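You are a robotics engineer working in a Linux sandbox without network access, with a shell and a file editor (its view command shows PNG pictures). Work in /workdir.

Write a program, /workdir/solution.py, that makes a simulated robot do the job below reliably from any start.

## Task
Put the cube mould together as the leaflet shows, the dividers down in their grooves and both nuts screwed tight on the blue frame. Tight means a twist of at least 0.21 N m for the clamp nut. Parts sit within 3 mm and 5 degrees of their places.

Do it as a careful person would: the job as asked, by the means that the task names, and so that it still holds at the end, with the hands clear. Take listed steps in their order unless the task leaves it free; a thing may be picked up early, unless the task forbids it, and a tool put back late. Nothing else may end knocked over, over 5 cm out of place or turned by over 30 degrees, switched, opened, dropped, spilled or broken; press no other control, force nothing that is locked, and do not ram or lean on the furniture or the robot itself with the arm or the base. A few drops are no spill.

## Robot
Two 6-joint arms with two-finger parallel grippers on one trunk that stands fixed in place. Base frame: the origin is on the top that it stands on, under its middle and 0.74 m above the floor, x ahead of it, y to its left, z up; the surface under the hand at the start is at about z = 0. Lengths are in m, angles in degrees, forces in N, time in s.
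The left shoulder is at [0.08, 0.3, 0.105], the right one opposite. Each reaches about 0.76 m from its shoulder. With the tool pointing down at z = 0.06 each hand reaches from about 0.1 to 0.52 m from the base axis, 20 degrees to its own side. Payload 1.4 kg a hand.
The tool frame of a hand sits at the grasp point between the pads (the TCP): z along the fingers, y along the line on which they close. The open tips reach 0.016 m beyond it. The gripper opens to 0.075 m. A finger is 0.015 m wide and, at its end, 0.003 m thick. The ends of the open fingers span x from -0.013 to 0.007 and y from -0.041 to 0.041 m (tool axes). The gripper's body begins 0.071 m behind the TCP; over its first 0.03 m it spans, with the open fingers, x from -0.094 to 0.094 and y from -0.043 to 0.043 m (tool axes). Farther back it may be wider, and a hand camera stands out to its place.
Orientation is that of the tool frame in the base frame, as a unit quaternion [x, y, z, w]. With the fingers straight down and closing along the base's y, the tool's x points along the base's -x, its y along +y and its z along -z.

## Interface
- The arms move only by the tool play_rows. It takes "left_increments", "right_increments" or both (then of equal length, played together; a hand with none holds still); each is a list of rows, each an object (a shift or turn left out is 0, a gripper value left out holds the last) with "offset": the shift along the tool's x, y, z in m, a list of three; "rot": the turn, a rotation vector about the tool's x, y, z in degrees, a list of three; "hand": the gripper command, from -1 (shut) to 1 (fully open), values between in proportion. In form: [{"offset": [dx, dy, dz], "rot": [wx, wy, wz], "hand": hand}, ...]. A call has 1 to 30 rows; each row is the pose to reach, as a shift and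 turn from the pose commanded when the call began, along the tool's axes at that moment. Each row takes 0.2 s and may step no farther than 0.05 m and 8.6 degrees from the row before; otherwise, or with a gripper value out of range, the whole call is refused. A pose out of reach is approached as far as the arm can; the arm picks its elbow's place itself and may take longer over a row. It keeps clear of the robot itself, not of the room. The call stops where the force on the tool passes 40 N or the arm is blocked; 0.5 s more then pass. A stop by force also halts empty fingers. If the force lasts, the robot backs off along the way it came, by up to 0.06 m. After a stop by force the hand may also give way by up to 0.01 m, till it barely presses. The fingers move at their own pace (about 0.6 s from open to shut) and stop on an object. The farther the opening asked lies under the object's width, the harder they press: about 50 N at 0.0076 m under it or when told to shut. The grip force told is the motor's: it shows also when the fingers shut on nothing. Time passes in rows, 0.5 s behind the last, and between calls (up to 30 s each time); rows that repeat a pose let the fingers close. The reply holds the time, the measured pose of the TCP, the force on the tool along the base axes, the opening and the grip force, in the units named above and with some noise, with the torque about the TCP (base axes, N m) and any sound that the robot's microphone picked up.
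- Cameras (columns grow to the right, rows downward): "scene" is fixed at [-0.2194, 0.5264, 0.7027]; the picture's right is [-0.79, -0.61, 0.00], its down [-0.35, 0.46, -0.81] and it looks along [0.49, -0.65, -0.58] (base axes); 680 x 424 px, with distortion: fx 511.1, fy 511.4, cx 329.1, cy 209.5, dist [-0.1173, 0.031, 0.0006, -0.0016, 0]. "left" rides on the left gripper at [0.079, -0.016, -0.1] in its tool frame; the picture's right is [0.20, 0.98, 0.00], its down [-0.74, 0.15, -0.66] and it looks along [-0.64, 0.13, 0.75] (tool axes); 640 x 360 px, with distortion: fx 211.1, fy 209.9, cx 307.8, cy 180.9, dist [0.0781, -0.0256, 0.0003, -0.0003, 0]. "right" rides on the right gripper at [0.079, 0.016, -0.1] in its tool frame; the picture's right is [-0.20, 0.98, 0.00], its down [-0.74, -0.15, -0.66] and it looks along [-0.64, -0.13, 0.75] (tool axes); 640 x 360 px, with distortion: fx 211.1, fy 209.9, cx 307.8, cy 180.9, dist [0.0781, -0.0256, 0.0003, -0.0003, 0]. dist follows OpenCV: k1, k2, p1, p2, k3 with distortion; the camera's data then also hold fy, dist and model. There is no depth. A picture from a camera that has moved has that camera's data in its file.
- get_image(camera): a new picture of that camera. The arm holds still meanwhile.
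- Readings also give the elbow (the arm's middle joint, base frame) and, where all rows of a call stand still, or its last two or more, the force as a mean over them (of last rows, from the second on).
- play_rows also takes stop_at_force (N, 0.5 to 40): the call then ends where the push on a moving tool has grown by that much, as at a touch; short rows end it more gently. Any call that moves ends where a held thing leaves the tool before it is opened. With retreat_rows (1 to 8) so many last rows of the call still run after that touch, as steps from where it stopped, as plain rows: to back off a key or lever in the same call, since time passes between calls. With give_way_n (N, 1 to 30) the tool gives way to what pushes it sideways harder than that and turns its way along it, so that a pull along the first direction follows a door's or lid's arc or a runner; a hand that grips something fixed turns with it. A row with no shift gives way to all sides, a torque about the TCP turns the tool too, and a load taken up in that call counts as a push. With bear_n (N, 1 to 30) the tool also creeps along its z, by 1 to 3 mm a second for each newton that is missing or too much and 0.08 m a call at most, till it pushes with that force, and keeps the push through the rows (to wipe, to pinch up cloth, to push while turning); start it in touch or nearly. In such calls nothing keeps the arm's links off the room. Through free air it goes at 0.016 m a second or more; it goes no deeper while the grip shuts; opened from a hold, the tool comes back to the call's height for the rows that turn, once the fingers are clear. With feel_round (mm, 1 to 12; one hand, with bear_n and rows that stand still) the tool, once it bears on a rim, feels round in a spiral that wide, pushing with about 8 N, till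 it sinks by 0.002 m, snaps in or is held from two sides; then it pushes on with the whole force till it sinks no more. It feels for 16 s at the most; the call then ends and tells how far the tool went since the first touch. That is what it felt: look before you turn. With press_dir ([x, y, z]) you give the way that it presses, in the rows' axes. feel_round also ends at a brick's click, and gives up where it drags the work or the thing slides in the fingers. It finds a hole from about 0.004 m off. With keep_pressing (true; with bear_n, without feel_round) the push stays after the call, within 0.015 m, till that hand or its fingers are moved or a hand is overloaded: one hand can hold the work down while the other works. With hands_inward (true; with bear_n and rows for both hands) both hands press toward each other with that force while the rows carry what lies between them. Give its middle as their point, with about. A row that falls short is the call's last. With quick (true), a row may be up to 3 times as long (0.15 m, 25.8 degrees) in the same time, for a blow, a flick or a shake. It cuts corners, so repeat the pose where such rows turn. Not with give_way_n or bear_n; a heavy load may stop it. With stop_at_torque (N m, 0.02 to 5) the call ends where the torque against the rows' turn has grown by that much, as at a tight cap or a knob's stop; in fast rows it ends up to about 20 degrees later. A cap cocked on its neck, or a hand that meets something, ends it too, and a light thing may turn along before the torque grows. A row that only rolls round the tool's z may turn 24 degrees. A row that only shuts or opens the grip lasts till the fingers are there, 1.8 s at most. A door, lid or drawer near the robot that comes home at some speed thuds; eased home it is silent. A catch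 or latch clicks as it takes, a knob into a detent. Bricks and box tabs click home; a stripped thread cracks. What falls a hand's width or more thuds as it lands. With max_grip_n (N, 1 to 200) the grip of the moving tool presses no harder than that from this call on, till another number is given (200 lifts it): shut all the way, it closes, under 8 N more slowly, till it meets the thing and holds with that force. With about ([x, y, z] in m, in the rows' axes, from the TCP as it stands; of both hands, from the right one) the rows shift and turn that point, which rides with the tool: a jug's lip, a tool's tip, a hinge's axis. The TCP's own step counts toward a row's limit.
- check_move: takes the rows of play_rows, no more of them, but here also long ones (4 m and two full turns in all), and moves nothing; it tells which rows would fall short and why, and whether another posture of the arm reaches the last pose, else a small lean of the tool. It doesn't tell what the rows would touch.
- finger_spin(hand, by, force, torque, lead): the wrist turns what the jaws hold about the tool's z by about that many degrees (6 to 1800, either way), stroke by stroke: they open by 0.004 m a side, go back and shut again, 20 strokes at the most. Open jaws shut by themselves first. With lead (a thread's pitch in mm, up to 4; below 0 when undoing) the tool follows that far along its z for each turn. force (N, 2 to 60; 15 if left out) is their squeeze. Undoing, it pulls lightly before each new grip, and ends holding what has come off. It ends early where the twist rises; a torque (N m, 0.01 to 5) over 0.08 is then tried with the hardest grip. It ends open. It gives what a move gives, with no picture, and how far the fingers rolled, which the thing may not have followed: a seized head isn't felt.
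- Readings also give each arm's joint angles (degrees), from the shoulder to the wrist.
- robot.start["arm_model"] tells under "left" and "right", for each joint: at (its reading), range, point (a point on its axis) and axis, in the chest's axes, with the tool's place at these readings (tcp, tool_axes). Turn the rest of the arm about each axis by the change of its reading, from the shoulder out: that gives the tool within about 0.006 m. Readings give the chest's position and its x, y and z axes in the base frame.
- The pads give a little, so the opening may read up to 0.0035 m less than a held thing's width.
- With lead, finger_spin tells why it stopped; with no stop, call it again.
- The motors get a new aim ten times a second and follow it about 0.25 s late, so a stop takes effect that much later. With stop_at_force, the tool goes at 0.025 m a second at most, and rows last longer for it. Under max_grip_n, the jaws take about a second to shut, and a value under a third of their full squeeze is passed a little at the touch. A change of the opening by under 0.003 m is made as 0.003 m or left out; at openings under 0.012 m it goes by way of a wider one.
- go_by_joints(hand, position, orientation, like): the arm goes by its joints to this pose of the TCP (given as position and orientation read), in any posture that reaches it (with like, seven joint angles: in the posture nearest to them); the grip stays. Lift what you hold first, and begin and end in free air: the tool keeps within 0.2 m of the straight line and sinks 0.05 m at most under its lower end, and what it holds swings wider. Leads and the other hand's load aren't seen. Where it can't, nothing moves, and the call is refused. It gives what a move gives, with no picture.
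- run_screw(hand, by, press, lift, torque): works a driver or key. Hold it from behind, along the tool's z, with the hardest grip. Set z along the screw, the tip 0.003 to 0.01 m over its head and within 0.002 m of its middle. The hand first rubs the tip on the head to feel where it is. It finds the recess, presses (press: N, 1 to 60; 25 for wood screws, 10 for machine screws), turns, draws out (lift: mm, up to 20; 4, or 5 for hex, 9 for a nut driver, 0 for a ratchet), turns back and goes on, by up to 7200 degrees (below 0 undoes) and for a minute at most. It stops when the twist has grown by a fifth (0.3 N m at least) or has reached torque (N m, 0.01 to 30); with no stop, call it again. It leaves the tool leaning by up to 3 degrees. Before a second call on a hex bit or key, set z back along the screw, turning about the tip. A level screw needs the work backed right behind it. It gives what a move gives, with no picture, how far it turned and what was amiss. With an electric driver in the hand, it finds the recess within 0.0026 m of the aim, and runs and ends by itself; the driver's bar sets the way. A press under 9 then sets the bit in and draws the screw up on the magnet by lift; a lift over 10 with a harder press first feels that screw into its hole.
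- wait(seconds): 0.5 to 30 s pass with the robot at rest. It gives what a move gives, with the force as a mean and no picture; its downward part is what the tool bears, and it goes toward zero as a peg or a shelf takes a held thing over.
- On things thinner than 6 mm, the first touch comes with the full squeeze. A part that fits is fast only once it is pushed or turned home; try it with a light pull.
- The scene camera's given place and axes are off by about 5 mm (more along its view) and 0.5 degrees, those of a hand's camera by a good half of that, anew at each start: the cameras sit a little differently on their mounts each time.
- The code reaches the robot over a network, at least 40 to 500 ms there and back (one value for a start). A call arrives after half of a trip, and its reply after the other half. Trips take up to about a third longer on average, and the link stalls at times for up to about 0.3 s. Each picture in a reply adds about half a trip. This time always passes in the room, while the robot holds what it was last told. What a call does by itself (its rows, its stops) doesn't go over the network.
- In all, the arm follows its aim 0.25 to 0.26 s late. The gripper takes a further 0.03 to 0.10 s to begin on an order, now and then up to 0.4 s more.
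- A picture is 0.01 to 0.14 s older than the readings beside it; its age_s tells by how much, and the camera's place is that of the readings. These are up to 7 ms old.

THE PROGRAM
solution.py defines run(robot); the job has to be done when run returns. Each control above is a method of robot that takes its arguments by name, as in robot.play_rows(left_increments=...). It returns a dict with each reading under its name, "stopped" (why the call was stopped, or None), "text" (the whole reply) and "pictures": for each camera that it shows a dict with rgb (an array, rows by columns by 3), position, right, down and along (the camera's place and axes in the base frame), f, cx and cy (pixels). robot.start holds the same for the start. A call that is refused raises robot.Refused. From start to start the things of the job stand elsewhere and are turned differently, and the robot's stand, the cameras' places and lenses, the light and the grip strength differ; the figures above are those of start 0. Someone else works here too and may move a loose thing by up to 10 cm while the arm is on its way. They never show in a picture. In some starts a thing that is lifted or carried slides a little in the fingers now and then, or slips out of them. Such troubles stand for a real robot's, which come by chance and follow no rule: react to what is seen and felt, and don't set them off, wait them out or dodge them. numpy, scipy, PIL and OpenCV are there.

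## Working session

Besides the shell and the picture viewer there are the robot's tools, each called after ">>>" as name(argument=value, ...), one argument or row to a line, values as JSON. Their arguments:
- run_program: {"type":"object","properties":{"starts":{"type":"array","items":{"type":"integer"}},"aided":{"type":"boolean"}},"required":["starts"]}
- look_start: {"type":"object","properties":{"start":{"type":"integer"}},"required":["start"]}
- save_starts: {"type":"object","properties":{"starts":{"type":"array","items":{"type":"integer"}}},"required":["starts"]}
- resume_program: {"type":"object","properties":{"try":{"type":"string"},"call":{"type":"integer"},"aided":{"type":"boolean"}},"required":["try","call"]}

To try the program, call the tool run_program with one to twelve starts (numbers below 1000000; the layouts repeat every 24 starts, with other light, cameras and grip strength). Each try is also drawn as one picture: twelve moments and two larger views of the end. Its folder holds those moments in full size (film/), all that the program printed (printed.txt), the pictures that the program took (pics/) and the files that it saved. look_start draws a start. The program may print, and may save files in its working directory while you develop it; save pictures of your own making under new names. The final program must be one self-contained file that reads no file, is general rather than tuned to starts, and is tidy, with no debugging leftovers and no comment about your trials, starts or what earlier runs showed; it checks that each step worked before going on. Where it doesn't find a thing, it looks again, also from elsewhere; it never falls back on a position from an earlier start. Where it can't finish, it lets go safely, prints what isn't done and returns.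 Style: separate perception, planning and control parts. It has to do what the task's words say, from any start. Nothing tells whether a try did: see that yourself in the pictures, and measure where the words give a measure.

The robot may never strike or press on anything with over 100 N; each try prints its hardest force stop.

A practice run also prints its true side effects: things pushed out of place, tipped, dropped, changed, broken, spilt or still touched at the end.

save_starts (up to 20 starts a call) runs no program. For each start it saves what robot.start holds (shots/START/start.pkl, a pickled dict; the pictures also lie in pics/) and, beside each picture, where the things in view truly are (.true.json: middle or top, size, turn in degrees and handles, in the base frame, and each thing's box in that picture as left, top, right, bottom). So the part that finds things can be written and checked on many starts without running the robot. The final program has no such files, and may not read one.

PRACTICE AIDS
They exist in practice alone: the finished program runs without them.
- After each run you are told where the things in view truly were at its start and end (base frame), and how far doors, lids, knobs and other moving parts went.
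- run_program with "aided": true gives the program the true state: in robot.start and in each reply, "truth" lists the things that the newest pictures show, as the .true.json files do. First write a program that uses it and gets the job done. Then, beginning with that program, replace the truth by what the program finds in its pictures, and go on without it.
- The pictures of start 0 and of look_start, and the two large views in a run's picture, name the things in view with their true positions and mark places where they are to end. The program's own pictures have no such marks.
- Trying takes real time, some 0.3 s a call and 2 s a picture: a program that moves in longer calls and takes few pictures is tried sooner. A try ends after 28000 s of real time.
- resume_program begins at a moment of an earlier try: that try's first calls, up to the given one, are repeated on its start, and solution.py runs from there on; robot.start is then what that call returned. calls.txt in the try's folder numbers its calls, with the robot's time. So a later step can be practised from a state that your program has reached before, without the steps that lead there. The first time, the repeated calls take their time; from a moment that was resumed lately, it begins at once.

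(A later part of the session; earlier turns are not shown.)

>>> run_program(
  starts=[168,169,170,171,172,173,174,175,176,177,178,179],
)

```text
start 168: the program ran to its end; ended at 1257 s after 592 calls; force stops 0; side effects: none; picture: runs/031_start168/film.png
truly, at the start (base frame, m): mould base middle [0.215, -0.244, 0.047], turned -106.0 degrees; grooved wall middle [0.313, 0.184, 0.025], turned 15.0 degrees; grooved wall middle [0.232, 0.069, 0.025], turned -7.0 degrees; mould divider middle [0.281, -0.502, 0.035], turned -126.0 degrees; mould divider middle [0.255, -0.537, 0.035], turned -126.0 degrees; mould divider middle [0.23, -0.573, 0.035], turned -126.0 degrees; mould divider middle [0.204, -0.608, 0.035], turned -126.0 degrees; filling frame middle [0.415, -0.386, 0.006], turned -100.0 degrees; clamp nut middle [0.405, 0.025, 0.008], turned -39.0 degrees; clamp nut middle [0.4, -0.168, 0.008], turned 137.0 degrees; leaflet middle [0.598, -0.259, 0.133], turned -91.0 degrees; divider holder middle [0.242, -0.555, 0.011], turned -126.0 degrees
truly, at the end (base frame, m): mould base middle [0.215, -0.244, 0.047], turned -106.0 degrees; grooved wall middle [0.183, -0.235, 0.037], turned 74.0 degrees; grooved wall middle [0.247, -0.253, 0.037], turned -106.0 degrees; mould divider middle [0.192, -0.325, 0.037], turned -106.0 degrees; mould divider middle [0.207, -0.271, 0.037], turned -106.0 degrees; mould divider middle [0.223, -0.217, 0.037], turned -106.0 degrees; filling frame middle [0.215, -0.244, 0.068], turned 74.0 degrees; clamp nut middle [0.248, -0.129, 0.082], turned -88.0 degrees; clamp nut middle [0.181, -0.36, 0.082], turned 38.0 degrees; divider holder middle [0.242, -0.555, 0.011], turned -126.0 degrees
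[592] The mould is assembled.

start 169: the program ran to its end; ended at 1250 s after 598 calls; force stops 0; side effects: none; picture: runs/031_start169/film.png
truly, at the start (base frame, m): mould base middle [0.333, -0.265, 0.047], turned 133.0 degrees; grooved wall middle [0.503, 0.125, 0.025], turned -15.0 degrees; grooved wall middle [0.138, 0.014, 0.025], turned -99.0 degrees; mould divider middle [0.178, -0.46, 0.035], turned -67.0 degrees; mould divider middle [0.195, -0.5, 0.035], turned -67.0 degrees; mould divider middle [0.213, -0.541, 0.035], turned -67.0 degrees; mould divider middle [0.23, -0.581, 0.035], turned -67.0 degrees; filling frame middle [0.377, -0.597, 0.006], turned -72.0 degrees; clamp nut middle [0.451, -0.045, 0.008], turned -11.0 degrees; clamp nut middle [0.341, -0.022, 0.008], turned 24.0 degrees; leaflet middle [0.604, -0.25, 0.133], turned -90.0 degrees; divider holder middle [0.204, -0.52, 0.011], turned -67.0 degrees
truly, at the end (base frame, m): mould base middle [0.333, -0.265, 0.047], turned 133.0 degrees; grooved wall middle [0.358, -0.242, 0.037], turned -47.0 degrees; grooved wall middle [0.309, -0.287, 0.037], turned 133.0 degrees; mould divider middle [0.353, -0.286, 0.037], turned -47.0 degrees; mould divider middle [0.391, -0.326, 0.037], turned -47.0 degrees; mould divider middle [0.314, -0.244, 0.037], turned -47.0 degrees; filling frame middle [0.334, -0.265, 0.068], turned -47.0 degrees; clamp nut middle [0.415, -0.353, 0.082], turned -106.0 degrees; clamp nut middle [0.252, -0.177, 0.082], turned 11.0 degrees; divider holder middle [0.203, -0.52, 0.011], turned -67.0 degrees
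[598] The mould is assembled.

start 170: the program ran to its end; ended at 1454 s after 673 calls; force stops 0; side effects: none; picture: runs/031_start170/film.png
truly, at the start (base frame, m): mould base middle [0.395, 0.221, 0.047], turned 22.0 degrees; grooved wall middle [0.707, 0.228, 0.025], turned 153.0 degrees; grooved wall middle [0.495, 0.543, 0.025], turned -175.0 degrees; mould divider middle [0.219, 0.097, 0.035], turned -132.0 degrees; mould divider middle [0.19, 0.064, 0.035], turned -132.0 degrees; mould divider middle [0.16, 0.031, 0.035], turned -132.0 degrees; mould divider middle [0.131, -0.001, 0.035], turned -132.0 degrees; filling frame middle [0.202, -0.123, 0.006], turned -135.0 degrees; clamp nut middle [0.33, 0.384, 0.008], turned 43.0 degrees; clamp nut middle [0.586, 0.324, 0.008], turned 46.0 degrees; leaflet middle [0.535, -0.027, 0.133], turned -138.0 degrees; divider holder middle [0.175, 0.048, 0.011], turned -132.0 degrees
truly, at the end (base frame, m): mould base middle [0.395, 0.221, 0.047], turned 22.0 degrees; grooved wall middle [0.383, 0.252, 0.037], turned 22.0 degrees; grooved wall middle [0.408, 0.191, 0.037], turned -158.0 degrees; mould divider middle [0.474, 0.253, 0.037], turned -158.0 degrees; mould divider middle [0.421, 0.232, 0.037], turned -158.0 degrees; mould divider middle [0.369, 0.211, 0.037], turned -158.0 degrees; filling frame middle [0.394, 0.221, 0.068], turned 22.0 degrees; clamp nut middle [0.284, 0.177, 0.082], turned 36.0 degrees; clamp nut middle [0.507, 0.266, 0.082], turned 174.0 degrees
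[673] The mould is assembled.

start 171: the program ran to its end; ended at 66 s after 27 calls; force stops 0; side effects: none; picture: runs/031_start171/film.png
truly, at the start (base frame, m): mould base middle [0.274, -0.324, 0.047], turned 8.0 degrees; grooved wall middle [0.444, 0.089, 0.025], turned -39.0 degrees; grooved wall middle [0.145, 0.009, 0.025], turned -70.0 degrees; mould divider middle [0.18, -0.465, 0.035], turned -66.0 degrees; mould divider middle [0.197, -0.505, 0.035], turned -66.0 degrees; mould divider middle [0.215, -0.546, 0.035], turned -66.0 degrees; mould divider middle [0.233, -0.586, 0.035], turned -66.0 degrees; filling frame middle [0.528, -0.602, 0.006], turned -39.0 degrees; clamp nut middle [0.38, -0.145, 0.008], turned -175.0 degrees; clamp nut middle [0.386, -0.196, 0.008], turned 111.0 degrees; leaflet middle [0.604, -0.253, 0.133], turned -88.0 degrees; divider holder middle [0.206, -0.525, 0.011], turned -66.0 degrees
truly, at the end (base frame, m): mould base middle [0.274, -0.324, 0.047], turned 8.0 degrees; grooved wall middle [0.444, 0.089, 0.025], turned -39.0 degrees; grooved wall middle [0.145, 0.009, 0.025], turned -70.0 degrees; mould divider middle [0.18, -0.465, 0.035], turned -66.0 degrees; mould divider middle [0.197, -0.505, 0.035], turned -66.0 degrees; mould divider middle [0.215, -0.546, 0.035], turned -66.0 degrees; mould divider middle [0.233, -0.586, 0.035], turned -66.0 degrees; filling frame middle [0.528, -0.602, 0.006], turned -39.0 degrees; clamp nut middle [0.38, -0.145, 0.008], turned -175.0 degrees; clamp nut middle [0.386, -0.196, 0.008], turned 111.0 degrees; leaflet middle [0.604, -0.253, 0.133], turned -88.0 degrees
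[27] Giving up: the right arm has no free route
[27] Not done: a wall is not in its place; a wall is not in its place; a divider is not in its

start 172: the program ran to its end; ended at 1460 s after 666 calls; force stops 0; side effects: none; picture: runs/031_start172/film.png
truly, at the start (base frame, m): mould base middle [0.238, -0.1, 0.047], turned 157.0 degrees; grooved wall middle [0.351, 0.144, 0.025], turned -119.0 degrees; grooved wall middle [0.229, 0.213, 0.025], turned 104.0 degrees; mould divider middle [0.256, -0.283, 0.035], turned -81.0 degrees; mould divider middle [0.263, -0.326, 0.035], turned -81.0 degrees; mould divider middle [0.27, -0.37, 0.035], turned -81.0 degrees; mould divider middle [0.276, -0.413, 0.035], turned -81.0 degrees; filling frame middle [0.42, -0.514, 0.006], turned -176.0 degrees; clamp nut middle [0.52, 0.211, 0.008], turned 15.0 degrees; clamp nut middle [0.091, 0.128, 0.008], turned 178.0 degrees; divider holder middle [0.266, -0.348, 0.011], turned -81.0 degrees; leaflet middle [0.546, -0.078, 0.133], turned -93.0 degrees
truly, at the end (base frame, m): mould base middle [0.238, -0.1, 0.047], turned 157.0 degrees; grooved wall middle [0.251, -0.07, 0.037], turned -23.0 degrees; grooved wall middle [0.225, -0.131, 0.037], turned 157.0 degrees; mould divider middle [0.212, -0.089, 0.037], turned -23.0 degrees; mould divider middle [0.264, -0.111, 0.037], turned -23.0 degrees; mould divider middle [0.315, -0.133, 0.037], turned -23.0 degrees; filling frame middle [0.237, -0.101, 0.068], turned 157.0 degrees; clamp nut middle [0.128, -0.053, 0.082], turned -152.0 degrees; clamp nut middle [0.348, -0.148, 0.082], turned 66.0 degrees; divider holder middle [0.266, -0.348, 0.011], turned -81.0 degrees
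[666] The mould is assembled.

start 173: the program ran to its end; ended at 1431 s after 678 calls; force stops 0; side effects: none; picture: runs/031_start173/film.png
truly, at the start (base frame, m): mould base middle [0.311, -0.266, 0.047], turned 131.0 degrees; grooved wall middle [0.488, 0.106, 0.025], turned 170.0 degrees; grooved wall middle [0.127, 0.086, 0.025], turned 86.0 degrees; mould divider middle [0.196, -0.483, 0.035], turned -124.0 degrees; mould divider middle [0.172, -0.519, 0.035], turned -124.0 degrees; mould divider middle [0.147, -0.556, 0.035], turned -124.0 degrees; mould divider middle [0.123, -0.593, 0.035], turned -124.0 degrees; filling frame middle [0.465, -0.593, 0.006], turned 26.0 degrees; clamp nut middle [0.287, -0.021, 0.008], turned 34.0 degrees; clamp nut middle [0.269, -0.081, 0.008], turned -156.0 degrees; leaflet middle [0.567, -0.242, 0.133], turned -90.0 degrees; divider holder middle [0.16, -0.538, 0.011], turned -124.0 degrees
truly, at the end (base frame, m): mould base middle [0.311, -0.266, 0.047], turned 131.0 degrees; grooved wall middle [0.286, -0.288, 0.037], turned 131.0 degrees; grooved wall middle [0.336, -0.245, 0.037], turned -49.0 degrees; mould divider middle [0.33, -0.287, 0.037], turned -49.0 degrees; mould divider middle [0.293, -0.245, 0.037], turned -49.0 degrees; mould divider middle [0.367, -0.33, 0.037], turned -49.0 degrees; mould divider middle [0.257, -0.203, 0.037], turned -49.0 degrees; filling frame middle [0.312, -0.266, 0.068], turned -49.0 degrees; clamp nut middle [0.39, -0.357, 0.082], turned 79.0 degrees; clamp nut middle [0.233, -0.175, 0.082], turned -165.0 degrees; divider holder middle [0.16, -0.538, 0.011], turned -124.0 degrees
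[678] The mould is assembled.

start 174: the program ran to its end; ended at 1204 s after 571 calls; force stops 0; side effects: none; picture: runs/031_start174/film.png
truly, at the start (base frame, m): mould base middle [0.255, -0.07, 0.047], turned -76.0 degrees; grooved wall middle [0.405, 0.237, 0.025], turned 169.0 degrees; grooved wall middle [0.231, 0.258, 0.025], turned -88.0 degrees; mould divider middle [0.231, -0.303, 0.035], turned -113.0 degrees; mould divider middle [0.213, -0.343, 0.035], turned -113.0 degrees; mould divider middle [0.196, -0.384, 0.035], turned -113.0 degrees; mould divider middle [0.179, -0.424, 0.035], turned -113.0 degrees; filling frame middle [0.504, -0.424, 0.006], turned -143.0 degrees; clamp nut middle [0.156, 0.138, 0.008], turned -92.0 degrees; clamp nut middle [0.387, -0.049, 0.008], turned -168.0 degrees; divider holder middle [0.205, -0.364, 0.011], turned -113.0 degrees; leaflet middle [0.605, -0.058, 0.133], turned -89.0 degrees
truly, at the end (base frame, m): mould base middle [0.255, -0.07, 0.047], turned -76.0 degrees; grooved wall middle [0.223, -0.078, 0.037], turned 104.0 degrees; grooved wall middle [0.287, -0.061, 0.037], turned -75.0 degrees; mould divider middle [0.234, 0.012, 0.037], turned -75.0 degrees; mould divider middle [0.275, -0.151, 0.037], turned -75.0 degrees; mould divider middle [0.262, -0.097, 0.037], turned -75.0 degrees; mould divider middle [0.248, -0.043, 0.037], turned -75.0 degrees; filling frame middle [0.255, -0.07, 0.068], turned -75.0 degrees; clamp nut middle [0.225, 0.047, 0.082], turned 51.0 degrees; clamp nut middle [0.285, -0.186, 0.082], turned 128.0 degrees; divider holder middle [0.205, -0.364, 0.011], turned -113.0 degrees
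[571] The mould is assembled.

start 175: the program ran to its end; ended at 1460 s after 613 calls; force stops 0; side effects: none; picture: runs/031_start175/film.png
truly, at the start (base frame, m): mould base middle [0.304, -0.065, 0.047], turned -95.0 degrees; grooved wall middle [0.232, 0.256, 0.025], turned 85.0 degrees; grooved wall middle [0.44, 0.267, 0.025], turned -4.0 degrees; mould divider middle [0.232, -0.255, 0.035], turned -103.0 degrees; mould divider middle [0.222, -0.298, 0.035], turned -103.0 degrees; mould divider middle [0.212, -0.341, 0.035], turned -103.0 degrees; mould divider middle [0.202, -0.384, 0.035], turned -103.0 degrees; filling frame middle [0.374, -0.45, 0.006], turned -92.0 degrees; clamp nut middle [0.409, -0.094, 0.008], turned 112.0 degrees; clamp nut middle [0.091, 0.116, 0.008], turned 162.0 degrees; divider holder middle [0.217, -0.32, 0.011], turned -103.0 degrees; leaflet middle [0.601, -0.037, 0.133], turned -93.0 degrees
truly, at the end (base frame, m): mould base middle [0.304, -0.065, 0.047], turned -95.0 degrees; grooved wall middle [0.271, -0.063, 0.037], turned 85.0 degrees; grooved wall middle [0.337, -0.068, 0.037], turned -95.0 degrees; mould divider middle [0.306, -0.037, 0.037], turned -95.0 degrees; mould divider middle [0.301, -0.093, 0.037], turned -95.0 degrees; mould divider middle [0.312, 0.018, 0.037], turned 85.0 degrees; mould divider middle [0.297, -0.149, 0.037], turned -95.0 degrees; filling frame middle [0.304, -0.065, 0.068], turned 85.0 degrees; clamp nut middle [0.293, -0.185, 0.082], turned -61.0 degrees; clamp nut middle [0.314, 0.054, 0.082], turned -20.0 degrees; divider holder middle [0.217, -0.32, 0.011], turned -103.0 degrees
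[613] The mould is assembled.

start 176: the program ran to its end; ended at 1440 s after 624 calls; force stops 0; side effects: none; picture: runs/031_start176/film.png
truly, at the start (base frame, m): mould base middle [0.242, 0.115, 0.047], turned 160.0 degrees; grooved wall middle [0.449, 0.169, 0.025], turned 97.0 degrees; grooved wall middle [0.253, 0.383, 0.025], turned 4.0 degrees; mould divider middle [0.26, -0.171, 0.035], turned -90.0 degrees; mould divider middle [0.261, -0.215, 0.035], turned -90.0 degrees; mould divider middle [0.261, -0.259, 0.035], turned -90.0 degrees; mould divider middle [0.261, -0.303, 0.035], turned -90.0 degrees; filling frame middle [0.456, -0.366, 0.006], turned 138.0 degrees; clamp nut middle [0.361, 0.312, 0.008], turned 3.0 degrees; divider holder middle [0.261, -0.237, 0.011], turned -90.0 degrees; leaflet middle [0.601, 0.147, 0.133], turned -88.0 degrees
truly, at the end (base frame, m): mould base middle [0.242, 0.115, 0.047], turned 160.0 degrees; grooved wall middle [0.231, 0.084, 0.037], turned 160.0 degrees; grooved wall middle [0.254, 0.146, 0.037], turned -20.0 degrees; mould divider middle [0.269, 0.105, 0.037], turned -21.0 degrees; mould divider middle [0.216, 0.124, 0.037], turned -21.0 degrees; mould divider middle [0.321, 0.085, 0.037], turned -21.0 degrees; filling frame middle [0.243, 0.115, 0.068], turned 160.0 degrees; clamp nut middle [0.13, 0.156, 0.082], turned 37.0 degrees; clamp nut middle [0.355, 0.073, 0.082], turned 36.0 degrees; divider holder middle [0.261, -0.237, 0.011], turned -90.0 degrees
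[624] The mould is assembled.

start 177: the program ran to its end; ended at 1479 s after 583 calls; force stops 0; side effects: none; picture: runs/031_start177/film.png
truly, at the start (base frame, m): mould base middle [0.239, -0.02, 0.047], turned 83.0 degrees; grooved wall middle [0.369, 0.382, 0.025], turned 113.0 degrees; grooved wall middle [0.109, 0.064, 0.025], turned 95.0 degrees; mould divider middle [0.231, -0.216, 0.035], turned -73.0 degrees; mould divider middle [0.243, -0.258, 0.035], turned -73.0 degrees; mould divider middle [0.256, -0.301, 0.035], turned -73.0 degrees; mould divider middle [0.268, -0.343, 0.035], turned -73.0 degrees; filling frame middle [0.458, -0.369, 0.006], turned -71.0 degrees; clamp nut middle [0.403, 0.089, 0.008], turned -95.0 degrees; divider holder middle [0.249, -0.279, 0.011], turned -73.0 degrees; leaflet middle [0.559, 0.001, 0.133], turned -90.0 degrees
truly, at the end (base frame, m): mould base middle [0.239, -0.02, 0.047], turned 83.0 degrees; grooved wall middle [0.272, -0.024, 0.037], turned -97.0 degrees; grooved wall middle [0.206, -0.016, 0.037], turned 83.0 degrees; mould divider middle [0.23, -0.103, 0.037], turned -97.0 degrees; mould divider middle [0.236, -0.048, 0.037], turned -98.0 degrees; mould divider middle [0.243, 0.008, 0.037], turned -98.0 degrees; mould divider middle [0.249, 0.063, 0.037], turned -97.0 degrees; filling frame middle [0.239, -0.021, 0.068], turned 83.0 degrees; clamp nut middle [0.254, 0.099, 0.082], turned 172.0 degrees; clamp nut middle [0.225, -0.139, 0.082], turned -122.0 degrees; divider holder middle [0.249, -0.279, 0.011], turned -73.0 degrees
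[583] The mould is assembled.

start 178: the program ran to its end; ended at 1664 s after 642 calls; force stops 0; side effects: none; picture: runs/031_start178/film.png
truly, at the start (base frame, m): mould base middle [0.295, -0.058, 0.047], turned 72.0 degrees; grooved wall middle [0.42, 0.206, 0.025], turned 89.0 degrees; grooved wall middle [0.217, 0.229, 0.025], turned -106.0 degrees; mould divider middle [0.264, -0.302, 0.035], turned -95.0 degrees; mould divider middle [0.26, -0.346, 0.035], turned -95.0 degrees; mould divider middle [0.257, -0.39, 0.035], turned -95.0 degrees; mould divider middle [0.253, -0.433, 0.035], turned -95.0 degrees; filling frame middle [0.468, -0.38, 0.006], turned -3.0 degrees; clamp nut middle [0.309, 0.149, 0.008], turned 120.0 degrees; clamp nut middle [0.546, 0.235, 0.008], turned 31.0 degrees; divider holder middle [0.259, -0.368, 0.011], turned -95.0 degrees; leaflet middle [0.572, -0.098, 0.133], turned -92.0 degrees
truly, at the end (base frame, m): mould base middle [0.295, -0.058, 0.047], turned 72.0 degrees; grooved wall middle [0.264, -0.049, 0.037], turned 73.0 degrees; grooved wall middle [0.327, -0.069, 0.037], turned -108.0 degrees; mould divider middle [0.304, -0.031, 0.037], turned -108.0 degrees; mould divider middle [0.27, -0.138, 0.037], turned -108.0 degrees; mould divider middle [0.287, -0.085, 0.037], turned -108.0 degrees; mould divider middle [0.321, 0.021, 0.037], turned -108.0 degrees; filling frame middle [0.296, -0.058, 0.068], turned 72.0 degrees; clamp nut middle [0.259, -0.173, 0.082], turned 19.0 degrees; clamp nut middle [0.332, 0.056, 0.082], turned -174.0 degrees; divider holder middle [0.259, -0.367, 0.011], turned -95.0 degrees
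[642] The mould is assembled.

start 179: the program ran to its end; ended at 1170 s after 502 calls; force stops 0; side effects: none; picture: runs/031_start179/film.png
truly, at the start (base frame, m): mould base middle [0.296, -0.095, 0.047], turned 101.0 degrees; grooved wall middle [0.454, 0.23, 0.025], turned -162.0 degrees; grooved wall middle [0.223, 0.252, 0.025], turned -88.0 degrees; mould divider middle [0.153, -0.394, 0.035], turned -59.0 degrees; mould divider middle [0.176, -0.432, 0.035], turned -59.0 degrees; mould divider middle [0.198, -0.47, 0.035], turned -59.0 degrees; mould divider middle [0.22, -0.508, 0.035], turned -59.0 degrees; filling frame middle [0.388, -0.564, 0.006], turned -90.0 degrees; clamp nut middle [0.137, 0.01, 0.008], turned -24.0 degrees; clamp nut middle [0.103, -0.091, 0.008], turned -133.0 degrees; divider holder middle [0.187, -0.451, 0.011], turned -59.0 degrees; leaflet middle [0.547, -0.057, 0.133], turned -98.0 degrees
truly, at the end (base frame, m): mould base middle [0.296, -0.095, 0.047], turned 101.0 degrees; grooved wall middle [0.264, -0.102, 0.037], turned 101.0 degrees; grooved wall middle [0.329, -0.089, 0.037], turned -79.0 degrees; mould divider middle [0.291, -0.068, 0.037], turned -79.0 degrees; mould divider middle [0.312, -0.178, 0.037], turned -79.0 degrees; mould divider middle [0.28, -0.013, 0.037], turned -79.0 degrees; mould divider middle [0.302, -0.123, 0.037], turned -79.0 degrees; filling frame middle [0.296, -0.095, 0.068], turned 101.0 degrees; clamp nut middle [0.273, 0.022, 0.084], turned -4.0 degrees; clamp nut middle [0.32, -0.213, 0.083], turned -72.0 degrees; divider holder middle [0.187, -0.451, 0.011], turned -59.0 degrees
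[501] Giving up: the mould base is not where it was
[502] Not done: a nut is not tight; a nut is not tight
```

```bash
cd /workdir; cat runs/031_start171/log.txt | cut -c1-220; echo ------; cat /tmp/g.sh /tmp/l.sh; tail -n 60 runs/031_start179/log.txt | cut -c1-200; grep -c Trouble runs/031_start*/log.txt
```

```text
[4] search ['leaflet', 'base']
[9]   spot scene leaflet (0.602,-0.254,0.000,-87)  
[9]   spot scene frame (0.521,-0.603,0.000,141)  
[9]   spot scene wall (0.434,0.088,-0.000,-39)  
[9]   spot scene wall (0.133,0.010,-0.000,-70)  
[11]   spot right nut (0.388,-0.137,0.000,-0)  
[11]   spot right wall (0.423,0.092,-0.000,-38)  [-9.9 -4.1 -0.  -0.  -0.   0.8]
[11]   spot right nut (0.364,-0.146,0.000,-0)  [-0.4 -0.1  0.   0.   0.   0. ]
[16]   spot left nut (0.388,-0.140,-0.000,-0)  
[27]   spot right base (0.183,-0.327,0.000,7)  
[27]   spot right holder (0.176,-0.517,-0.000,112)  
[27]   search []
[27] PRINT Giving up: the right arm has no free route
[27] PRINT Not done: a wall is not in its place; a wall is not in its place; a divider is not in its place; a divider is not in its place; a divider is not in its place; a divider is not in its place; a frame is not in i
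[27] cpu 15
------
#!/bin/bash
d=$(ls -d /workdir/runs/${RUN:-*}_start$1 | tail -1)
awk -F'[][]' -v a=$2 -v b=$3 '$2>=a && $2<=b' $d/log.txt | grep -E "${4:-find_fallen|PRINT|hold |take_up|close_on|hand_over|sign 1|press_down}" | grep -v "take_up gap" | sed -E 's/ +/ /g;s/\[ /[/g;s/stopped in row/row/;s/the commanded pose.*//;s/Trouble: //;s/find_fallen/ff/;s/PRINT//;s/\.0([],])/\1/g' | cut -c1-${W:-130}
#!/bin/bash
d=$(ls -d /workdir/runs/${RUN:-*}_start$1 | tail -1)
awk -F'[][]' -v a=$2 -v b=$3 '$2>=a && $2<=b' $d/log.txt | sed -E 's/check_base/cb/;s/divider/d/g;s/wall/w/g;s/ (d|w|nut|base|frame):0\/0//g;s/ +/ /g;s/\[ /[/g' | cut -c1-${W:-170}
[318]   work_in True depth [2.74] miss [0.3 0.3 4.3 0.3 0.3 0.2] F [-0.8 -0.3  2.2]
[319]   press_down miss [ 0.1  0.9 -0.1  0.2  0.3  0. ] F [ 1.1 -0.3  3.2]
[323]   check_base nut:42/42 base:27/27 frame:125/125 wall:0/0 wall:0/0 nut:42/42 nut:0/0 divider:26/26 divider:0/0 divider:0/6 divider:0/0 [-0.1 -0.   0.8 -1.6  0.9 -0. ]
[323]   check_base base:27/27 frame:125/125 wall:0/0 wall:0/0 nut:38/41 nut:0/0 divider:26/26 divider:0/0 divider:0/5 divider:0/0 
[323]   put_in nut [ 0.3  0.1  0.1 -0.1  0.   0. ]
[323] search []
[323]   search []
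[327]   check_base nut:36/42 base:98/108 frame:122/150 wall:3/3 wall:16/20 nut:0/0 nut:36/42 divider:0/0 divider:0/0 divider:0/0 divider:0/2 [-1.2 -0.9  0.4  0.1 -0.  -0. ]
[330]   reach_for right span 240 lean 0
[337]   spot right base (0.299,-0.095,0.000,101)  [ 2.3 -0.2  0.1  0.   0.   0.3]
[337]   check_base base:3/21 frame:109/110 wall:0/0 wall:21/28 nut:31/42 nut:0/0 divider:11/17 divider:0/0 divider:0/16 divider:0/0 [-1.2 -1.1  0.4  0.  -0.2 -0. ]
[364]   spot right base (0.299,-0.096,0.000,101)  [ 1.2 -0.3  0.1  0.   0.   0.1]
[364]   check_base base:0/21 frame:86/108 wall:0/0 wall:22/27 nut:29/42 nut:0/0 divider:6/15 divider:0/0 divider:0/11 divider:0/0 [-1.2 -1.1  0.4 -0.1 -0.2 -0. ]
[390]   check_base nut:32/42 base:16/21 frame:89/105 wall:0/0 wall:0/0 nut:0/0 nut:32/42 divider:0/0 divider:0/0 divider:0/0 divider:0/11 [-1.3 -1.2  0.4 -0.2 -0.3 -0. ]
[407]   spot right base (0.298,-0.100,0.000,-79)  [ -2.8   1.7  -0.   -0.1  -0.  180. ]
[407] PRINT Trouble: the mould base is not where it was
[409] search []
[409]   search []
[412]   check_base nut:35/42 base:6/24 frame:96/110 wall:0/0 wall:0/0 nut:0/0 nut:35/42 divider:0/0 divider:0/0 divider:0/0 divider:0/0 [-1.2 -1.   3.7  0.1 -0.3 -0. ]
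[415]   reach_for left span 240 lean 0
[416]   spot left base (0.299,-0.099,0.000,101)  [  -0.8    0.3   -0.     0.1    0.1 -178.9]
[416]   check_base base:22/22 frame:105/105 wall:0/0 wall:12/21 nut:31/42 nut:0/0 divider:4/4 divider:0/0 divider:0/24 divider:0/0 [-1.2 -0.9  4.2  0.3 -0.3 -0. ]
[416]   run_down False
[416] search []
[416]   search []
[416]   reach_for left span 236 lean 0
[423]   spot left base (0.297,-0.098,0.000,-79)  [-2.4 -2.  -0.   0.  -0.   1.1]
[423]   check_base base:68/93 frame:229/279 wall:3/13 wall:21/28 nut:30/42 nut:1/33 divider:35/40 divider:10/20 divider:0/0 divider:24/40 [-1.3 -0.7  3.2  0.3 -0.3  0. ]
[448]   spot left base (0.299,-0.097,0.000,101)  [  -2.5    1.5   -0.     0.1    0.1 -179.3]
[448]   check_base base:99/103 frame:117/195 wall:0/0 wall:12/25 nut:30/42 nut:4/24 divider:9/13 divider:0/12 divider:0/0 divider:14/19 [-1.2 -0.6  3.4  0.4 -0.3  0. ]
[449]   spot left base (0.298,-0.098,0.000,100)  [  -1.4    0.4    0.1    0.2    0.1 -179.9]
[449]   check_base base:103/104 frame:120/194 wall:0/0 wall:13/25 nut:32/42 nut:19/24 divider:10/13 divider:0/12 divider:0/0 divider:15/19 [-1.1 -0.5  3.5  0.4 -0.4  0. ]
[449]   run_down False
[449] search []
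[449]   search []
[449]   reach_for left span 240 lean 0
[458]   spot left base (0.298,-0.098,0.000,-79)  [-1.3  0.2 -0.   0.  -0.   0.6]
[458]   check_base base:60/93 frame:232/278 wall:17/17 wall:16/27 nut:29/42 nut:0/23 divider:36/42 divider:4/20 divider:0/0 divider:27/41 [-1.2 -0.4  3.2  0.5 -0.4  0. ]
[475]   spot left base (0.299,-0.098,0.000,-79)  [-1.1  1.5 -0.   0.  -0.   0.6]
[475]   check_base base:77/92 frame:234/277 wall:2/18 wall:18/27 nut:4/42 nut:9/24 divider:37/42 divider:2/20 divider:0/0 divider:32/42 [-1.1 -0.4  0.5  0.5 -0.4  0. ]
[475]   run_down True
[475] search []
[475]   search []
[481]   spot right base (0.300,-0.098,0.000,101)  [  -1.1    2.7   -0.     0.1    0.  -179.4]
[481] PRINT Trouble: the mould base is not where it was
[483] search []
[483]   search []
[487]   spot left base (0.297,-0.100,0.000,-79)  [ -1.6   3.1  -0.   -0.1  -0.  179.8]
[487] PRINT Trouble: the mould base is not where it was
[489] search []
[489]   search []
[493]   spot right base (0.300,-0.098,0.000,101)  [  -1.1    3.2    0.     0.1    0.  -179.9]
[493] PRINT Trouble: the mould base is not where it was
[495] search []
[495]   search []
[499]   spot left base (0.298,-0.100,0.000,-79)  [ -0.8   3.   -0.   -0.1   0.  179.9]
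[499] PRINT Trouble: the mould base is not where it was
[501] PRINT Giving up: the mould base is not where it was
[502] PRINT Not done: a nut is not tight; a nut is not tight
[502] cpu 104
runs/031_start168/log.txt:0
runs/031_start169/log.txt:1
runs/031_start170/log.txt:2
runs/031_start171/log.txt:0
runs/031_start172/log.txt:0
runs/031_start173/log.txt:1
runs/031_start174/log.txt:0
runs/031_start175/log.txt:1
runs/031_start176/log.txt:2
runs/031_start177/log.txt:1
runs/031_start178/log.txt:2
runs/031_start179/log.txt:6
```

View /workdir/runs/031_start171/film.png

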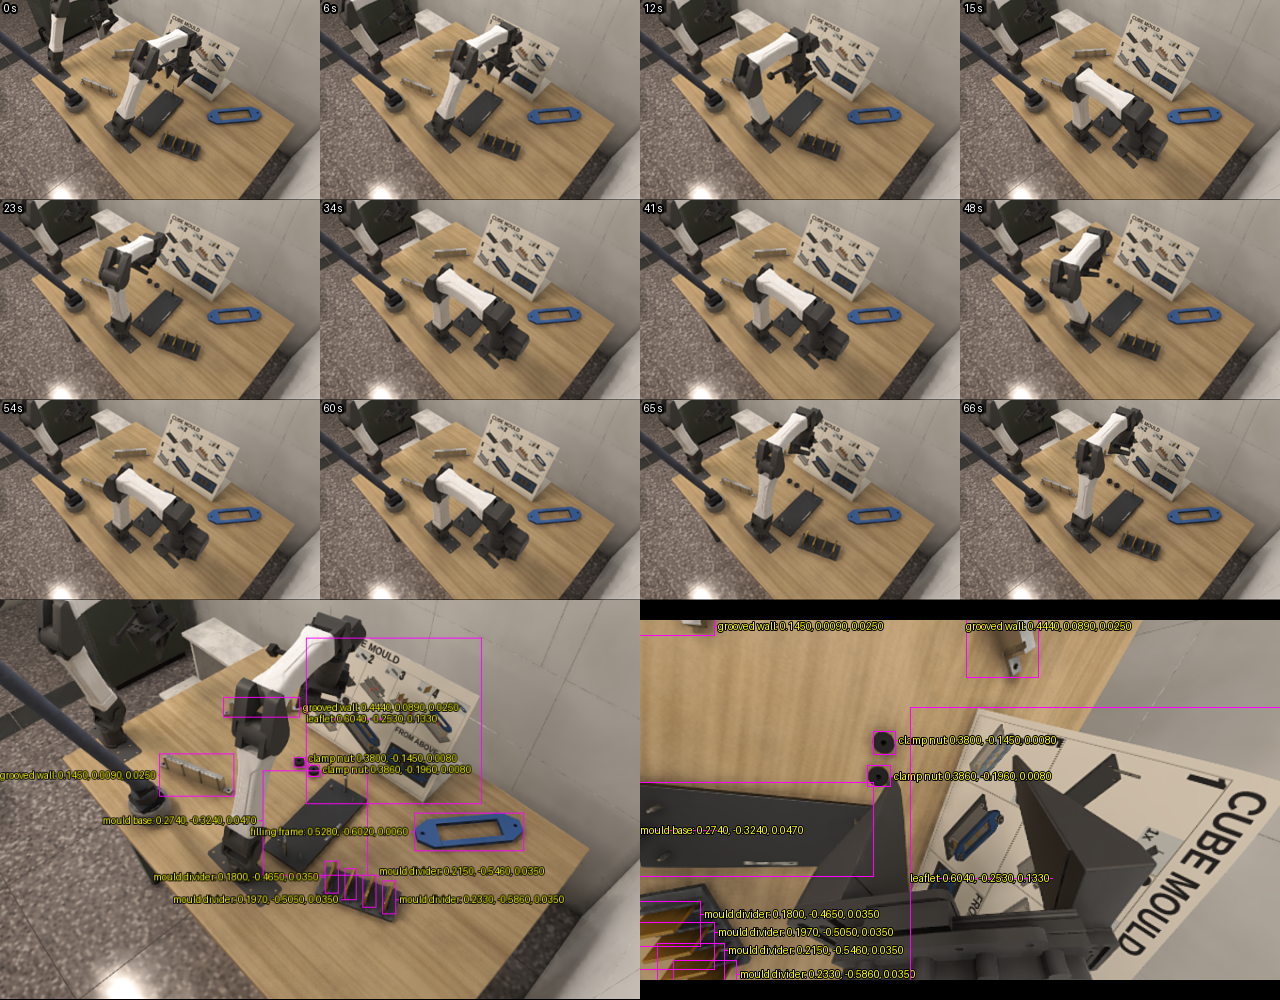

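```bash
cd /workdir && cat src/c_perception.py
```

```text
# ======================================================================================
# Perception: pictures
# ======================================================================================

def wood_colour(rgb):
    """The colour of the lit table top in a picture, or None if too little of it shows."""
    pixels = rgb[::4, ::4].reshape(-1, 3).astype(float) + 1
    green, blue = pixels[:, 1] / pixels[:, 0], pixels[:, 2] / pixels[:, 0]
    warm = (green > 0.68) & (green < 0.97) & (blue > 0.38) & (blue < 0.8) & (blue < 0.86 * green) & (pixels[:, 0] > 60)
    if warm.mean() < 0.04:
        return None
    pixels = pixels[warm & (blue < np.percentile(blue[warm], 20) + 0.06)]
    return np.median(pixels[pixels[:, 0] >= np.percentile(pixels[:, 0], 40)], axis=0)


class View:
    """One picture with its lens; the colours are counted against the wood of the table."""

    def __init__(self, camera, picture, wood, gap):
        self.camera, self.gap = camera, gap
        self.told = pose(np.array([picture["right"], picture["down"], picture["along"]]).T, picture["position"])
        self.told[:3, :3] = Rotation.from_matrix(self.told[:3, :3]).as_matrix()
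        self.focal = np.array([picture["f"], picture.get("fy", picture["f"])])
        self.centre = np.array([picture["cx"], picture["cy"]])
        self.lens = np.array(picture.get("dist", np.zeros(5)), float)
        self.colours = (picture["rgb"] / wood).astype(np.float32)
        self.glare = picture["rgb"][..., 0] >= 245
        grey = cv2.cvtColor(picture["rgb"], cv2.COLOR_RGB2GRAY).astype(np.float32)
        grain = grey - cv2.GaussianBlur(grey, (0, 0), 1.3)
        self.softened = self.colours - (grain[..., None] / wood).astype(np.float32)
        self.size = np.array(self.colours.shape[1::-1])
        self.widest = 1.15 * np.sum((self.size / 2 / self.focal) ** 2)
        self.tints = {}

    def tint(self, name):
        if name not in self.tints:
            colours = self.softened if name == "brass" else self.colours
            self.tints[name] = cv2.GaussianBlur(colours @ np.float32(TINTS[name]), (0, 0), 0.6)
        return self.tints[name]

    def project(self, points):
        """Pixels of points given in the camera's frame; far outside the picture if they are not in view."""
        depth = np.maximum(points[:, 2], 1e-3)
        x, y = points[:, 0] / depth, points[:, 1] / depth
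        square = x * x + y * y
        capped = np.minimum(square, self.widest)
        k1, k2, p1, p2, k3 = self.lens
        gain = 1 + capped * (k1 + capped * (k2 + capped * k3))
        x, y = (x * gain + 2 * p1 * x * y + p2 * (capped + 2 * x * x),
                y * gain + 2 * p2 * x * y + p1 * (capped + 2 * y * y))
        pixels = np.c_[x, y] * self.focal + self.centre
        pixels[(points[:, 2] < 0.01) | (square > self.widest)] = -1e4
        return pixels

    def rays(self, pixels):
        """The directions in the camera's frame in which these pixels look."""
        flat = cv2.undistortPoints(((pixels - self.centre) / self.focal)[:, None], np.eye(3), self.lens)
        return np.c_[flat[:, 0], np.ones(len(pixels))]

    def contains(self, pixels, border=3):
        return ((pixels > border) & (pixels < self.size - 1 - border)).all(1)

    def find_edges(self, tint, pixels, normals, reach):
        """Where within reach along each normal the tint falls off most steeply, and by how much."""
        steps = np.arange(-reach.max() - 1, reach.max() + 1.25, 0.5)
        line = pixels[:, None] + normals[:, None] * steps[:, None]
        across = normals[:, None, ::-1] * (0.8, -0.8)
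        profile = sum(cv2.remap(self.tint(tint), (line + side * across).astype(np.float32), None, cv2.INTER_CUBIC,
                                borderMode=cv2.BORDER_REPLICATE) for side in (-1, 0, 1)) / 3
        fall = profile[:, :-2] - profile[:, 2:]
        before, here, after, steps = fall[:, :-2], fall[:, 1:-1], fall[:, 2:], steps[2:-2]
        nearness = 1 - 0.6 * (steps / reach[:, None]) ** 2
        merit = np.where((here >= before) & (here >= after) & (nearness >= 0.4), here * nearness, 0)
        best = np.arange(len(pixels)), merit.argmax(1)
        bend = np.minimum(before[best] - 2 * here[best] + after[best], -1e-6)
        offsets = steps[best[1]] + np.clip(0.25 * (before[best] - after[best]) / bend, -0.5, 0.5)
        return offsets, np.where(merit[best] > 0, here[best], 0)


# ======================================================================================
# Perception: the estimate of the arms' errors and of the things' poses
# ======================================================================================

def spread(shift, angle):
    """Standard deviations of a pose from millimetres and degrees, each one number or three."""
    return np.r_[np.broadcast_to(shift, 3) * MM, np.broadcast_to(angle, 3) * DEG]


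def resting(shift, angle):
    return spread((shift, shift, 0.15), (0.05, 0.05, angle))


ARM_ERRORS = {"foot": spread(5, (1, 1, 0.5)), "zero": np.array([1.5, 1.5, 1.5, 3, 3, 3]) * DEG,
              "play": np.array([0.2, 0.15, 0.15, 0.25, 0.25, 0.25]) * DEG, "mount": spread(2.5, 0.35)}
# In pixels: the noise of one edge sample, and how much all edges of a thing may swell or shrink together.
EDGE_NOISE, EDGE_SWELL = 0.3, 0.3
EDGE_STRENGTH = 0.035
SEARCH_STEPS = (35, 22, 12, 7, 4, 2.5, 2)


class Thing:
    """A thing whose pose is kept relative to what carries it: the table (None), a hand or another thing."""

    def __init__(self, shape):
        self.shape = shape
        self.parent, self.local, self.pivot = None, np.eye(4), np.zeros(3)
        self.lost, self.fallen, self.pinch = True, False, None

    @property
    def root(self):
        """The thing that this one sits in, or else itself."""
        return self.parent.root if isinstance(self.parent, Thing) else self


class Match:
    """The edges of one thing as found in one picture."""

    def __init__(self, thing, edges, normals, found, strength):
        self.thing, self.edges, self.normals, self.found, self.strength = thing, edges, normals, found, strength
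        self.misses = np.full(len(edges), np.inf)

    @property
    def agreeing(self):
        return (np.abs(self.misses) < 0.8) & (self.strength > EDGE_STRENGTH)

    @property
    def share(self):
        return self.agreeing.mean() if len(self.edges) else 0.0


class World:
    """A Kalman filter over named blocks of errors: of the arms, the cameras and the things."""

    def __init__(self):
        self.slots, self.error, self.covariance = {}, np.zeros(0), np.zeros((0, 0))
        self.listed, self.joints, self.gaps, self.wood = [], {}, {}, {}
        self.fingers = Thing(None)
        self.table, self.room, self.floor = None, None, 0.0
        self.parking, self.refused = {}, {side: [] for side in SIDES}
        self.reset(self.fingers, spread(1, 1))
        self.reset("scene", spread((5, 5, 9), 0.5))
        for side, (name, sigma) in itertools.product(SIDES, ARM_ERRORS.items()):
            self.reset((side, name), sigma)
        for camera in SIDES + ("scene",):
            self.reset((camera, "fringe"), np.full(len(TINTS), 0.25))

    def reset(self, block, sigma):
        if block not in self.slots:
            self.slots[block] = np.arange(len(sigma)) + len(self.error)
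            self.error = np.pad(self.error, (0, len(sigma)))
            self.covariance = np.pad(self.covariance, (0, len(sigma)))
        self.fade(block, 0.0, sigma)

    def fade(self, block, keep, sigma):
        """Keeps that share of what is known of a block and adds new uncertainty."""
        slots = self.slots[block]
        self.error[slots] *= keep
        self.covariance[slots] *= np.reshape(keep, (-1, 1))
        self.covariance[:, slots] *= keep
        self.covariance[slots, slots] += sigma ** 2

    def loosen(self, block, sigma):
        self.fade(block, 1.0, sigma)

    def value(self, block):
        return self.error[self.slots[block]]

    @property
    def things(self):
        """The things whose places are known."""
        return [thing for thing in self.listed if not thing.root.lost]

    def load(self, side):
        """The thing in a hand, or None."""
        return next((thing for thing in self.things if thing.parent == side), None)

    def family(self, thing):
        return [member for member in self.listed if member.root is thing]

    def add(self, shape):
        """Lists a thing that has yet to be found."""
        self.listed.append(Thing(shape))
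        self.reset(self.listed[-1], spread(1, 1))
        return self.listed[-1]

    def put(self, thing, parent, local, sigma):
        """Notes anew where a thing is, relative to its parent."""
        thing.parent, thing.local, thing.lost = parent, local, False
        thing.pivot = np.zeros(3) if parent in SIDES else apply(local, thing.shape.solids.centre) * (1, 1, 0)
        thing.pivot[2] = 0 if parent in SIDES else apply(local, thing.shape.solids.corners)[:, 2].min()
        self.reset(thing, sigma)
        return thing

    def snapshot(self):
        return self.error.copy(), self.covariance.copy(), [dict(vars(thing)) for thing in self.listed]

    def restore(self, snapshot):
        self.error, self.covariance = snapshot[0].copy(), snapshot[1].copy()
        for thing, state in zip(self.listed, snapshot[2]):
            vars(thing).update(state)

    def note_joints(self, side, joints):
        """The play of a joint is forgotten as the joint moves on."""
        travel = np.abs(joints - self.joints.get(side, joints))
        keep = np.exp(-np.minimum(travel / (4 * DEG), 0.25) - np.linalg.norm(travel) / (40 * DEG))
        self.fade((side, "play"), keep, ARM_ERRORS["play"] * np.sqrt(1 - keep ** 2))
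        self.joints[side] = joints

    def view(self, camera, picture):
        wood = wood_colour(picture["rgb"])
        self.wood[camera] = self.wood.get(camera, np.array([180.0, 150.0, 105.0])) if wood is None else wood
        view = View(camera, picture, self.wood[camera], self.gaps.get(camera))
        if camera in SIDES:
            view.joints = arm_joints(camera, view.told @ inverse(MOUNT[camera]))
            self.note_joints(camera, view.joints)
        return view

    def true_frames(self, side, joints):
        """Where the arm's joints and tool really are when the motors read these angles."""
        foot = nudge(self.value((side, "foot")), FOOT[side])
        angles = joints + self.value((side, "zero")) + self.value((side, "play"))
        return [foot @ frame for frame in arm_frames(side, angles)]

    def joints_for(self, side, tool):
        """The motor angles that really bring the tool to this pose, or None."""
        angles = arm_joints(side, inverse(nudge(self.value((side, "foot")), FOOT[side])) @ tool)
        return None if angles is None else angles - self.value((side, "zero")) - self.value((side, "play"))

    def pose(self, item):
        """The pose of a tool (by its side) or a thing."""
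        return self.locate(item)[0]

    def local_pose(self, thing):
        return nudge(self.value(thing), thing.pivot) @ thing.local

    def locate(self, item):
        """The pose of a tool or a thing, and its twist per unit of each error."""
        if item is None:
            return np.eye(4), np.zeros((6, len(self.error)))
        if item in SIDES:
            slope = np.zeros((6, len(self.error)))
            *frames, tool = self.true_frames(item, self.joints[item])
            axes = np.array([frame[:3, :3] @ axis for frame, axis in zip(frames, JOINT_AXES)])
            screws = np.c_[np.cross([frame[:3, 3] for frame in frames], axes), axes].T
            slope[:, self.slots[item, "zero"]] = slope[:, self.slots[item, "play"]] = screws
            slope[:, self.slots[item, "foot"]] = twists(np.eye(3), FOOT[item])
            return tool, slope
        parent, slope = self.locate(item.parent)
        slope[:, self.slots[item]] = twists(parent[:3, :3], apply(parent, item.pivot + self.value(item)[:3]))
        return parent @ self.local_pose(item), slope

    def doubt(self, thing, side):
        """The standard deviation of a thing's place as an arm has it, in the worst direction."""
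        frame, slope = self.locate(thing)
        slope = slope - self.locate(side)[1]
        slope[:, self.slots[side, "play"]] = 0
        slope = slope[:3] + np.cross(slope[3:].T, frame[:3, 3]).T
        return np.sqrt(np.linalg.eigvalsh(slope @ self.covariance @ slope.T)[-1])

    def locate_camera(self, view):
        if view.camera in SIDES:
            tool, slope = self.locate(view.camera)
            block, told = (view.camera, "mount"), tool @ MOUNT[view.camera]
        else:
            block, told, slope = "scene", view.told, np.zeros((6, len(self.error)))
        camera = told @ nudge(self.value(block))
        slope[:, self.slots[block]] = twists(camera[:3, :3], camera[:3, 3])
        return camera, slope

    def hidden(self, view, eye, points, ignored=(), margin=1.2 * MM):
        """Which points are hidden from the eye by the robot or by a known thing."""
        blockers = [(thing.shape.solids, self.pose(thing), margin) for thing in self.things if thing not in ignored]
        blockers += [(solids, np.eye(4), margin + 5 * MM) for solids in BODY]
        hidden = np.zeros(len(points), bool)
        for side in SIDES:
            frames = self.true_frames(side, self.joints[side])
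            rows = arm_balls(frames)
            if side == view.camera or self.load(side):
                blockers += [(FINGER, frames[-1] @ finger, margin + 0.6 * MM)
                             for finger in finger_poses(self.gaps[side])]
                blockers += [(PALM, frames[-1], margin + 2 * MM)]
                rows = rows[:UPPER_ARM_BALLS] if side == view.camera else link_balls(frames)
            hidden |= balls_hide(rows + (0, 0, 0, margin + 6 * MM), points, eye[:3, 3])
        sights = unit(points - eye[:3, 3])
        for solids, frame, margin in blockers:
            towards = apply(frame, solids.centre) - eye[:3, 3]
            near = (np.linalg.norm(np.cross(sights, towards), axis=1) < solids.radius + 2 * margin) & ~hidden
            if near.any():
                local = inverse(frame)
                hidden[near] = solids.hide(apply(local, points[near]), apply(local, eye[:3, 3]), margin)
        return hidden

    def visible_edges(self, view, thing):
        """The edge samples of a thing that should show in the picture, thinned to the picture's grain."""
        camera, frame = self.locate_camera(view)[0], self.pose(thing)
        edges, eye = thing.shape.edges, apply(inverse(frame), camera[:3, 3])
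        sight = unit(eye - edges[:, :3])
        face, flank = (sight * edges[:, 6:9]).sum(1), (sight * edges[:, 9:12]).sum(1)
        edges = edges[np.choose(edges[:, 13].astype(int), [face * flank < 0, face > 0.12, True])]
        pixels = view.project(apply(inverse(camera) @ frame, edges[:, :3]))
        _, first = np.unique((pixels // 2) @ (1, 4096) + edges[:, 12] / 8, return_index=True)
        edges = edges[first[view.contains(pixels[first])]]
        if thing is self.fingers:
            return edges
        edges = edges[~thing.shape.solids.hide(edges[:, :3], eye, -0.4 * MM)]
        in_front = edges[:, :3] + 3 * MM * unit(eye - edges[:, :3])
        return edges[~self.hidden(view, camera, apply(frame, in_front), [thing])]

    def linearise(self, view, thing, edges, normals=None):
        """Expected pixels of edge samples, their outward normals, and how they move with the errors."""
        (camera, camera_slope), (frame, thing_slope) = self.locate_camera(view), self.locate(thing)
        relative = inverse(camera) @ frame
        points = apply(relative, edges[:, :3])
        pixels = view.project(points)
        rates = np.stack([view.project(points + axis * 1e-5) - pixels for axis in np.eye(3)], axis=2) / 1e-5
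        if normals is None:
            def seen(directions):
                return np.einsum("nij,nj->ni", rates, directions @ relative[:3, :3].T)
            normals = unit(seen(edges[:, 3:6]))[:, ::-1] * (1, -1)
            outward = edges[:, 9:12] + edges[:, 6:9] * (edges[:, 13:14] == OUTLINE)
            normals *= np.where((seen(outward) * normals).sum(1) < 0, -1, 1)[:, None]
        pull = np.einsum("ni,nij->nj", normals, rates) @ camera[:3, :3].T
        slope = np.c_[pull, np.cross(apply(frame, edges[:, :3]), pull)] @ (thing_slope - camera_slope)
        fringe = self.slots[view.camera, "fringe"][edges[:, 12].astype(int)]
        slope[np.arange(len(edges)), fringe] = 1
        return pixels + normals * self.error[fringe, None], normals, slope

    def observe_fingers(self, view):
        """Finds out how the camera sits on its hand from the open fingers in its picture."""
        self.fingers.shape = fingers_shape(view.gap)
        self.observe(view, [self.put(self.fingers, view.camera, np.eye(4), spread(0.15, 0.1))])

    def match(self, view, thing, limit):
        edges = self.visible_edges(view, thing)
        pixels, normals, slope = self.linearise(view, thing, edges)
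        reach = np.clip(3 * np.sqrt(((slope @ self.covariance) * slope).sum(1)) + 1, 2, limit)
        offsets, strength = np.zeros((2, len(edges)))
        for tint in np.unique(edges[:, 12]).astype(int):
            chosen = edges[:, 12] == tint
            offsets[chosen], strength[chosen] = view.find_edges(TINT_NAMES[tint], pixels[chosen], normals[chosen],
                                                                reach[chosen])
        return Match(thing, edges, normals, pixels + normals * offsets[:, None], strength)

    def observe(self, view, things, widest=12):
        """Fits the things' edges to a picture, from coarse to fine, and updates the whole estimate."""
        prior, information = self.error.copy(), np.linalg.inv(self.covariance)
        for limit in [limit for limit in SEARCH_STEPS if limit <= widest]:
            matches = [self.match(view, thing, limit) for thing in things]
            for tolerance in (limit / 2, limit / 4, max(limit / 8, 0.4)):
                normal, gradient = information.copy(), information @ (prior - self.error)
                for match in matches:
                    pixels, _, slope = self.linearise(view, match.thing, match.edges, match.normals)
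                    match.misses = ((match.found - pixels) * match.normals).sum(1)
                    weights = np.clip(match.strength / EDGE_STRENGTH - 0.7, 0, 2) / 2
                    weights *= (1 + (match.misses / tolerance / 1.5) ** 2) ** -2
                    weights /= (1 + weights.sum() / 80) * max(EDGE_NOISE, limit / 10) ** 2
                    common = weights / (weights.sum() + EDGE_SWELL ** -2)
                    normal += slope.T @ ((slope - common @ slope) * weights[:, None])
                    gradient += slope.T @ ((match.misses - common @ match.misses) * weights)
                self.error = self.error + np.linalg.solve(normal, gradient)
        self.covariance = np.linalg.inv(normal)
        self.covariance = (self.covariance + self.covariance.T) / 2
        return matches
```

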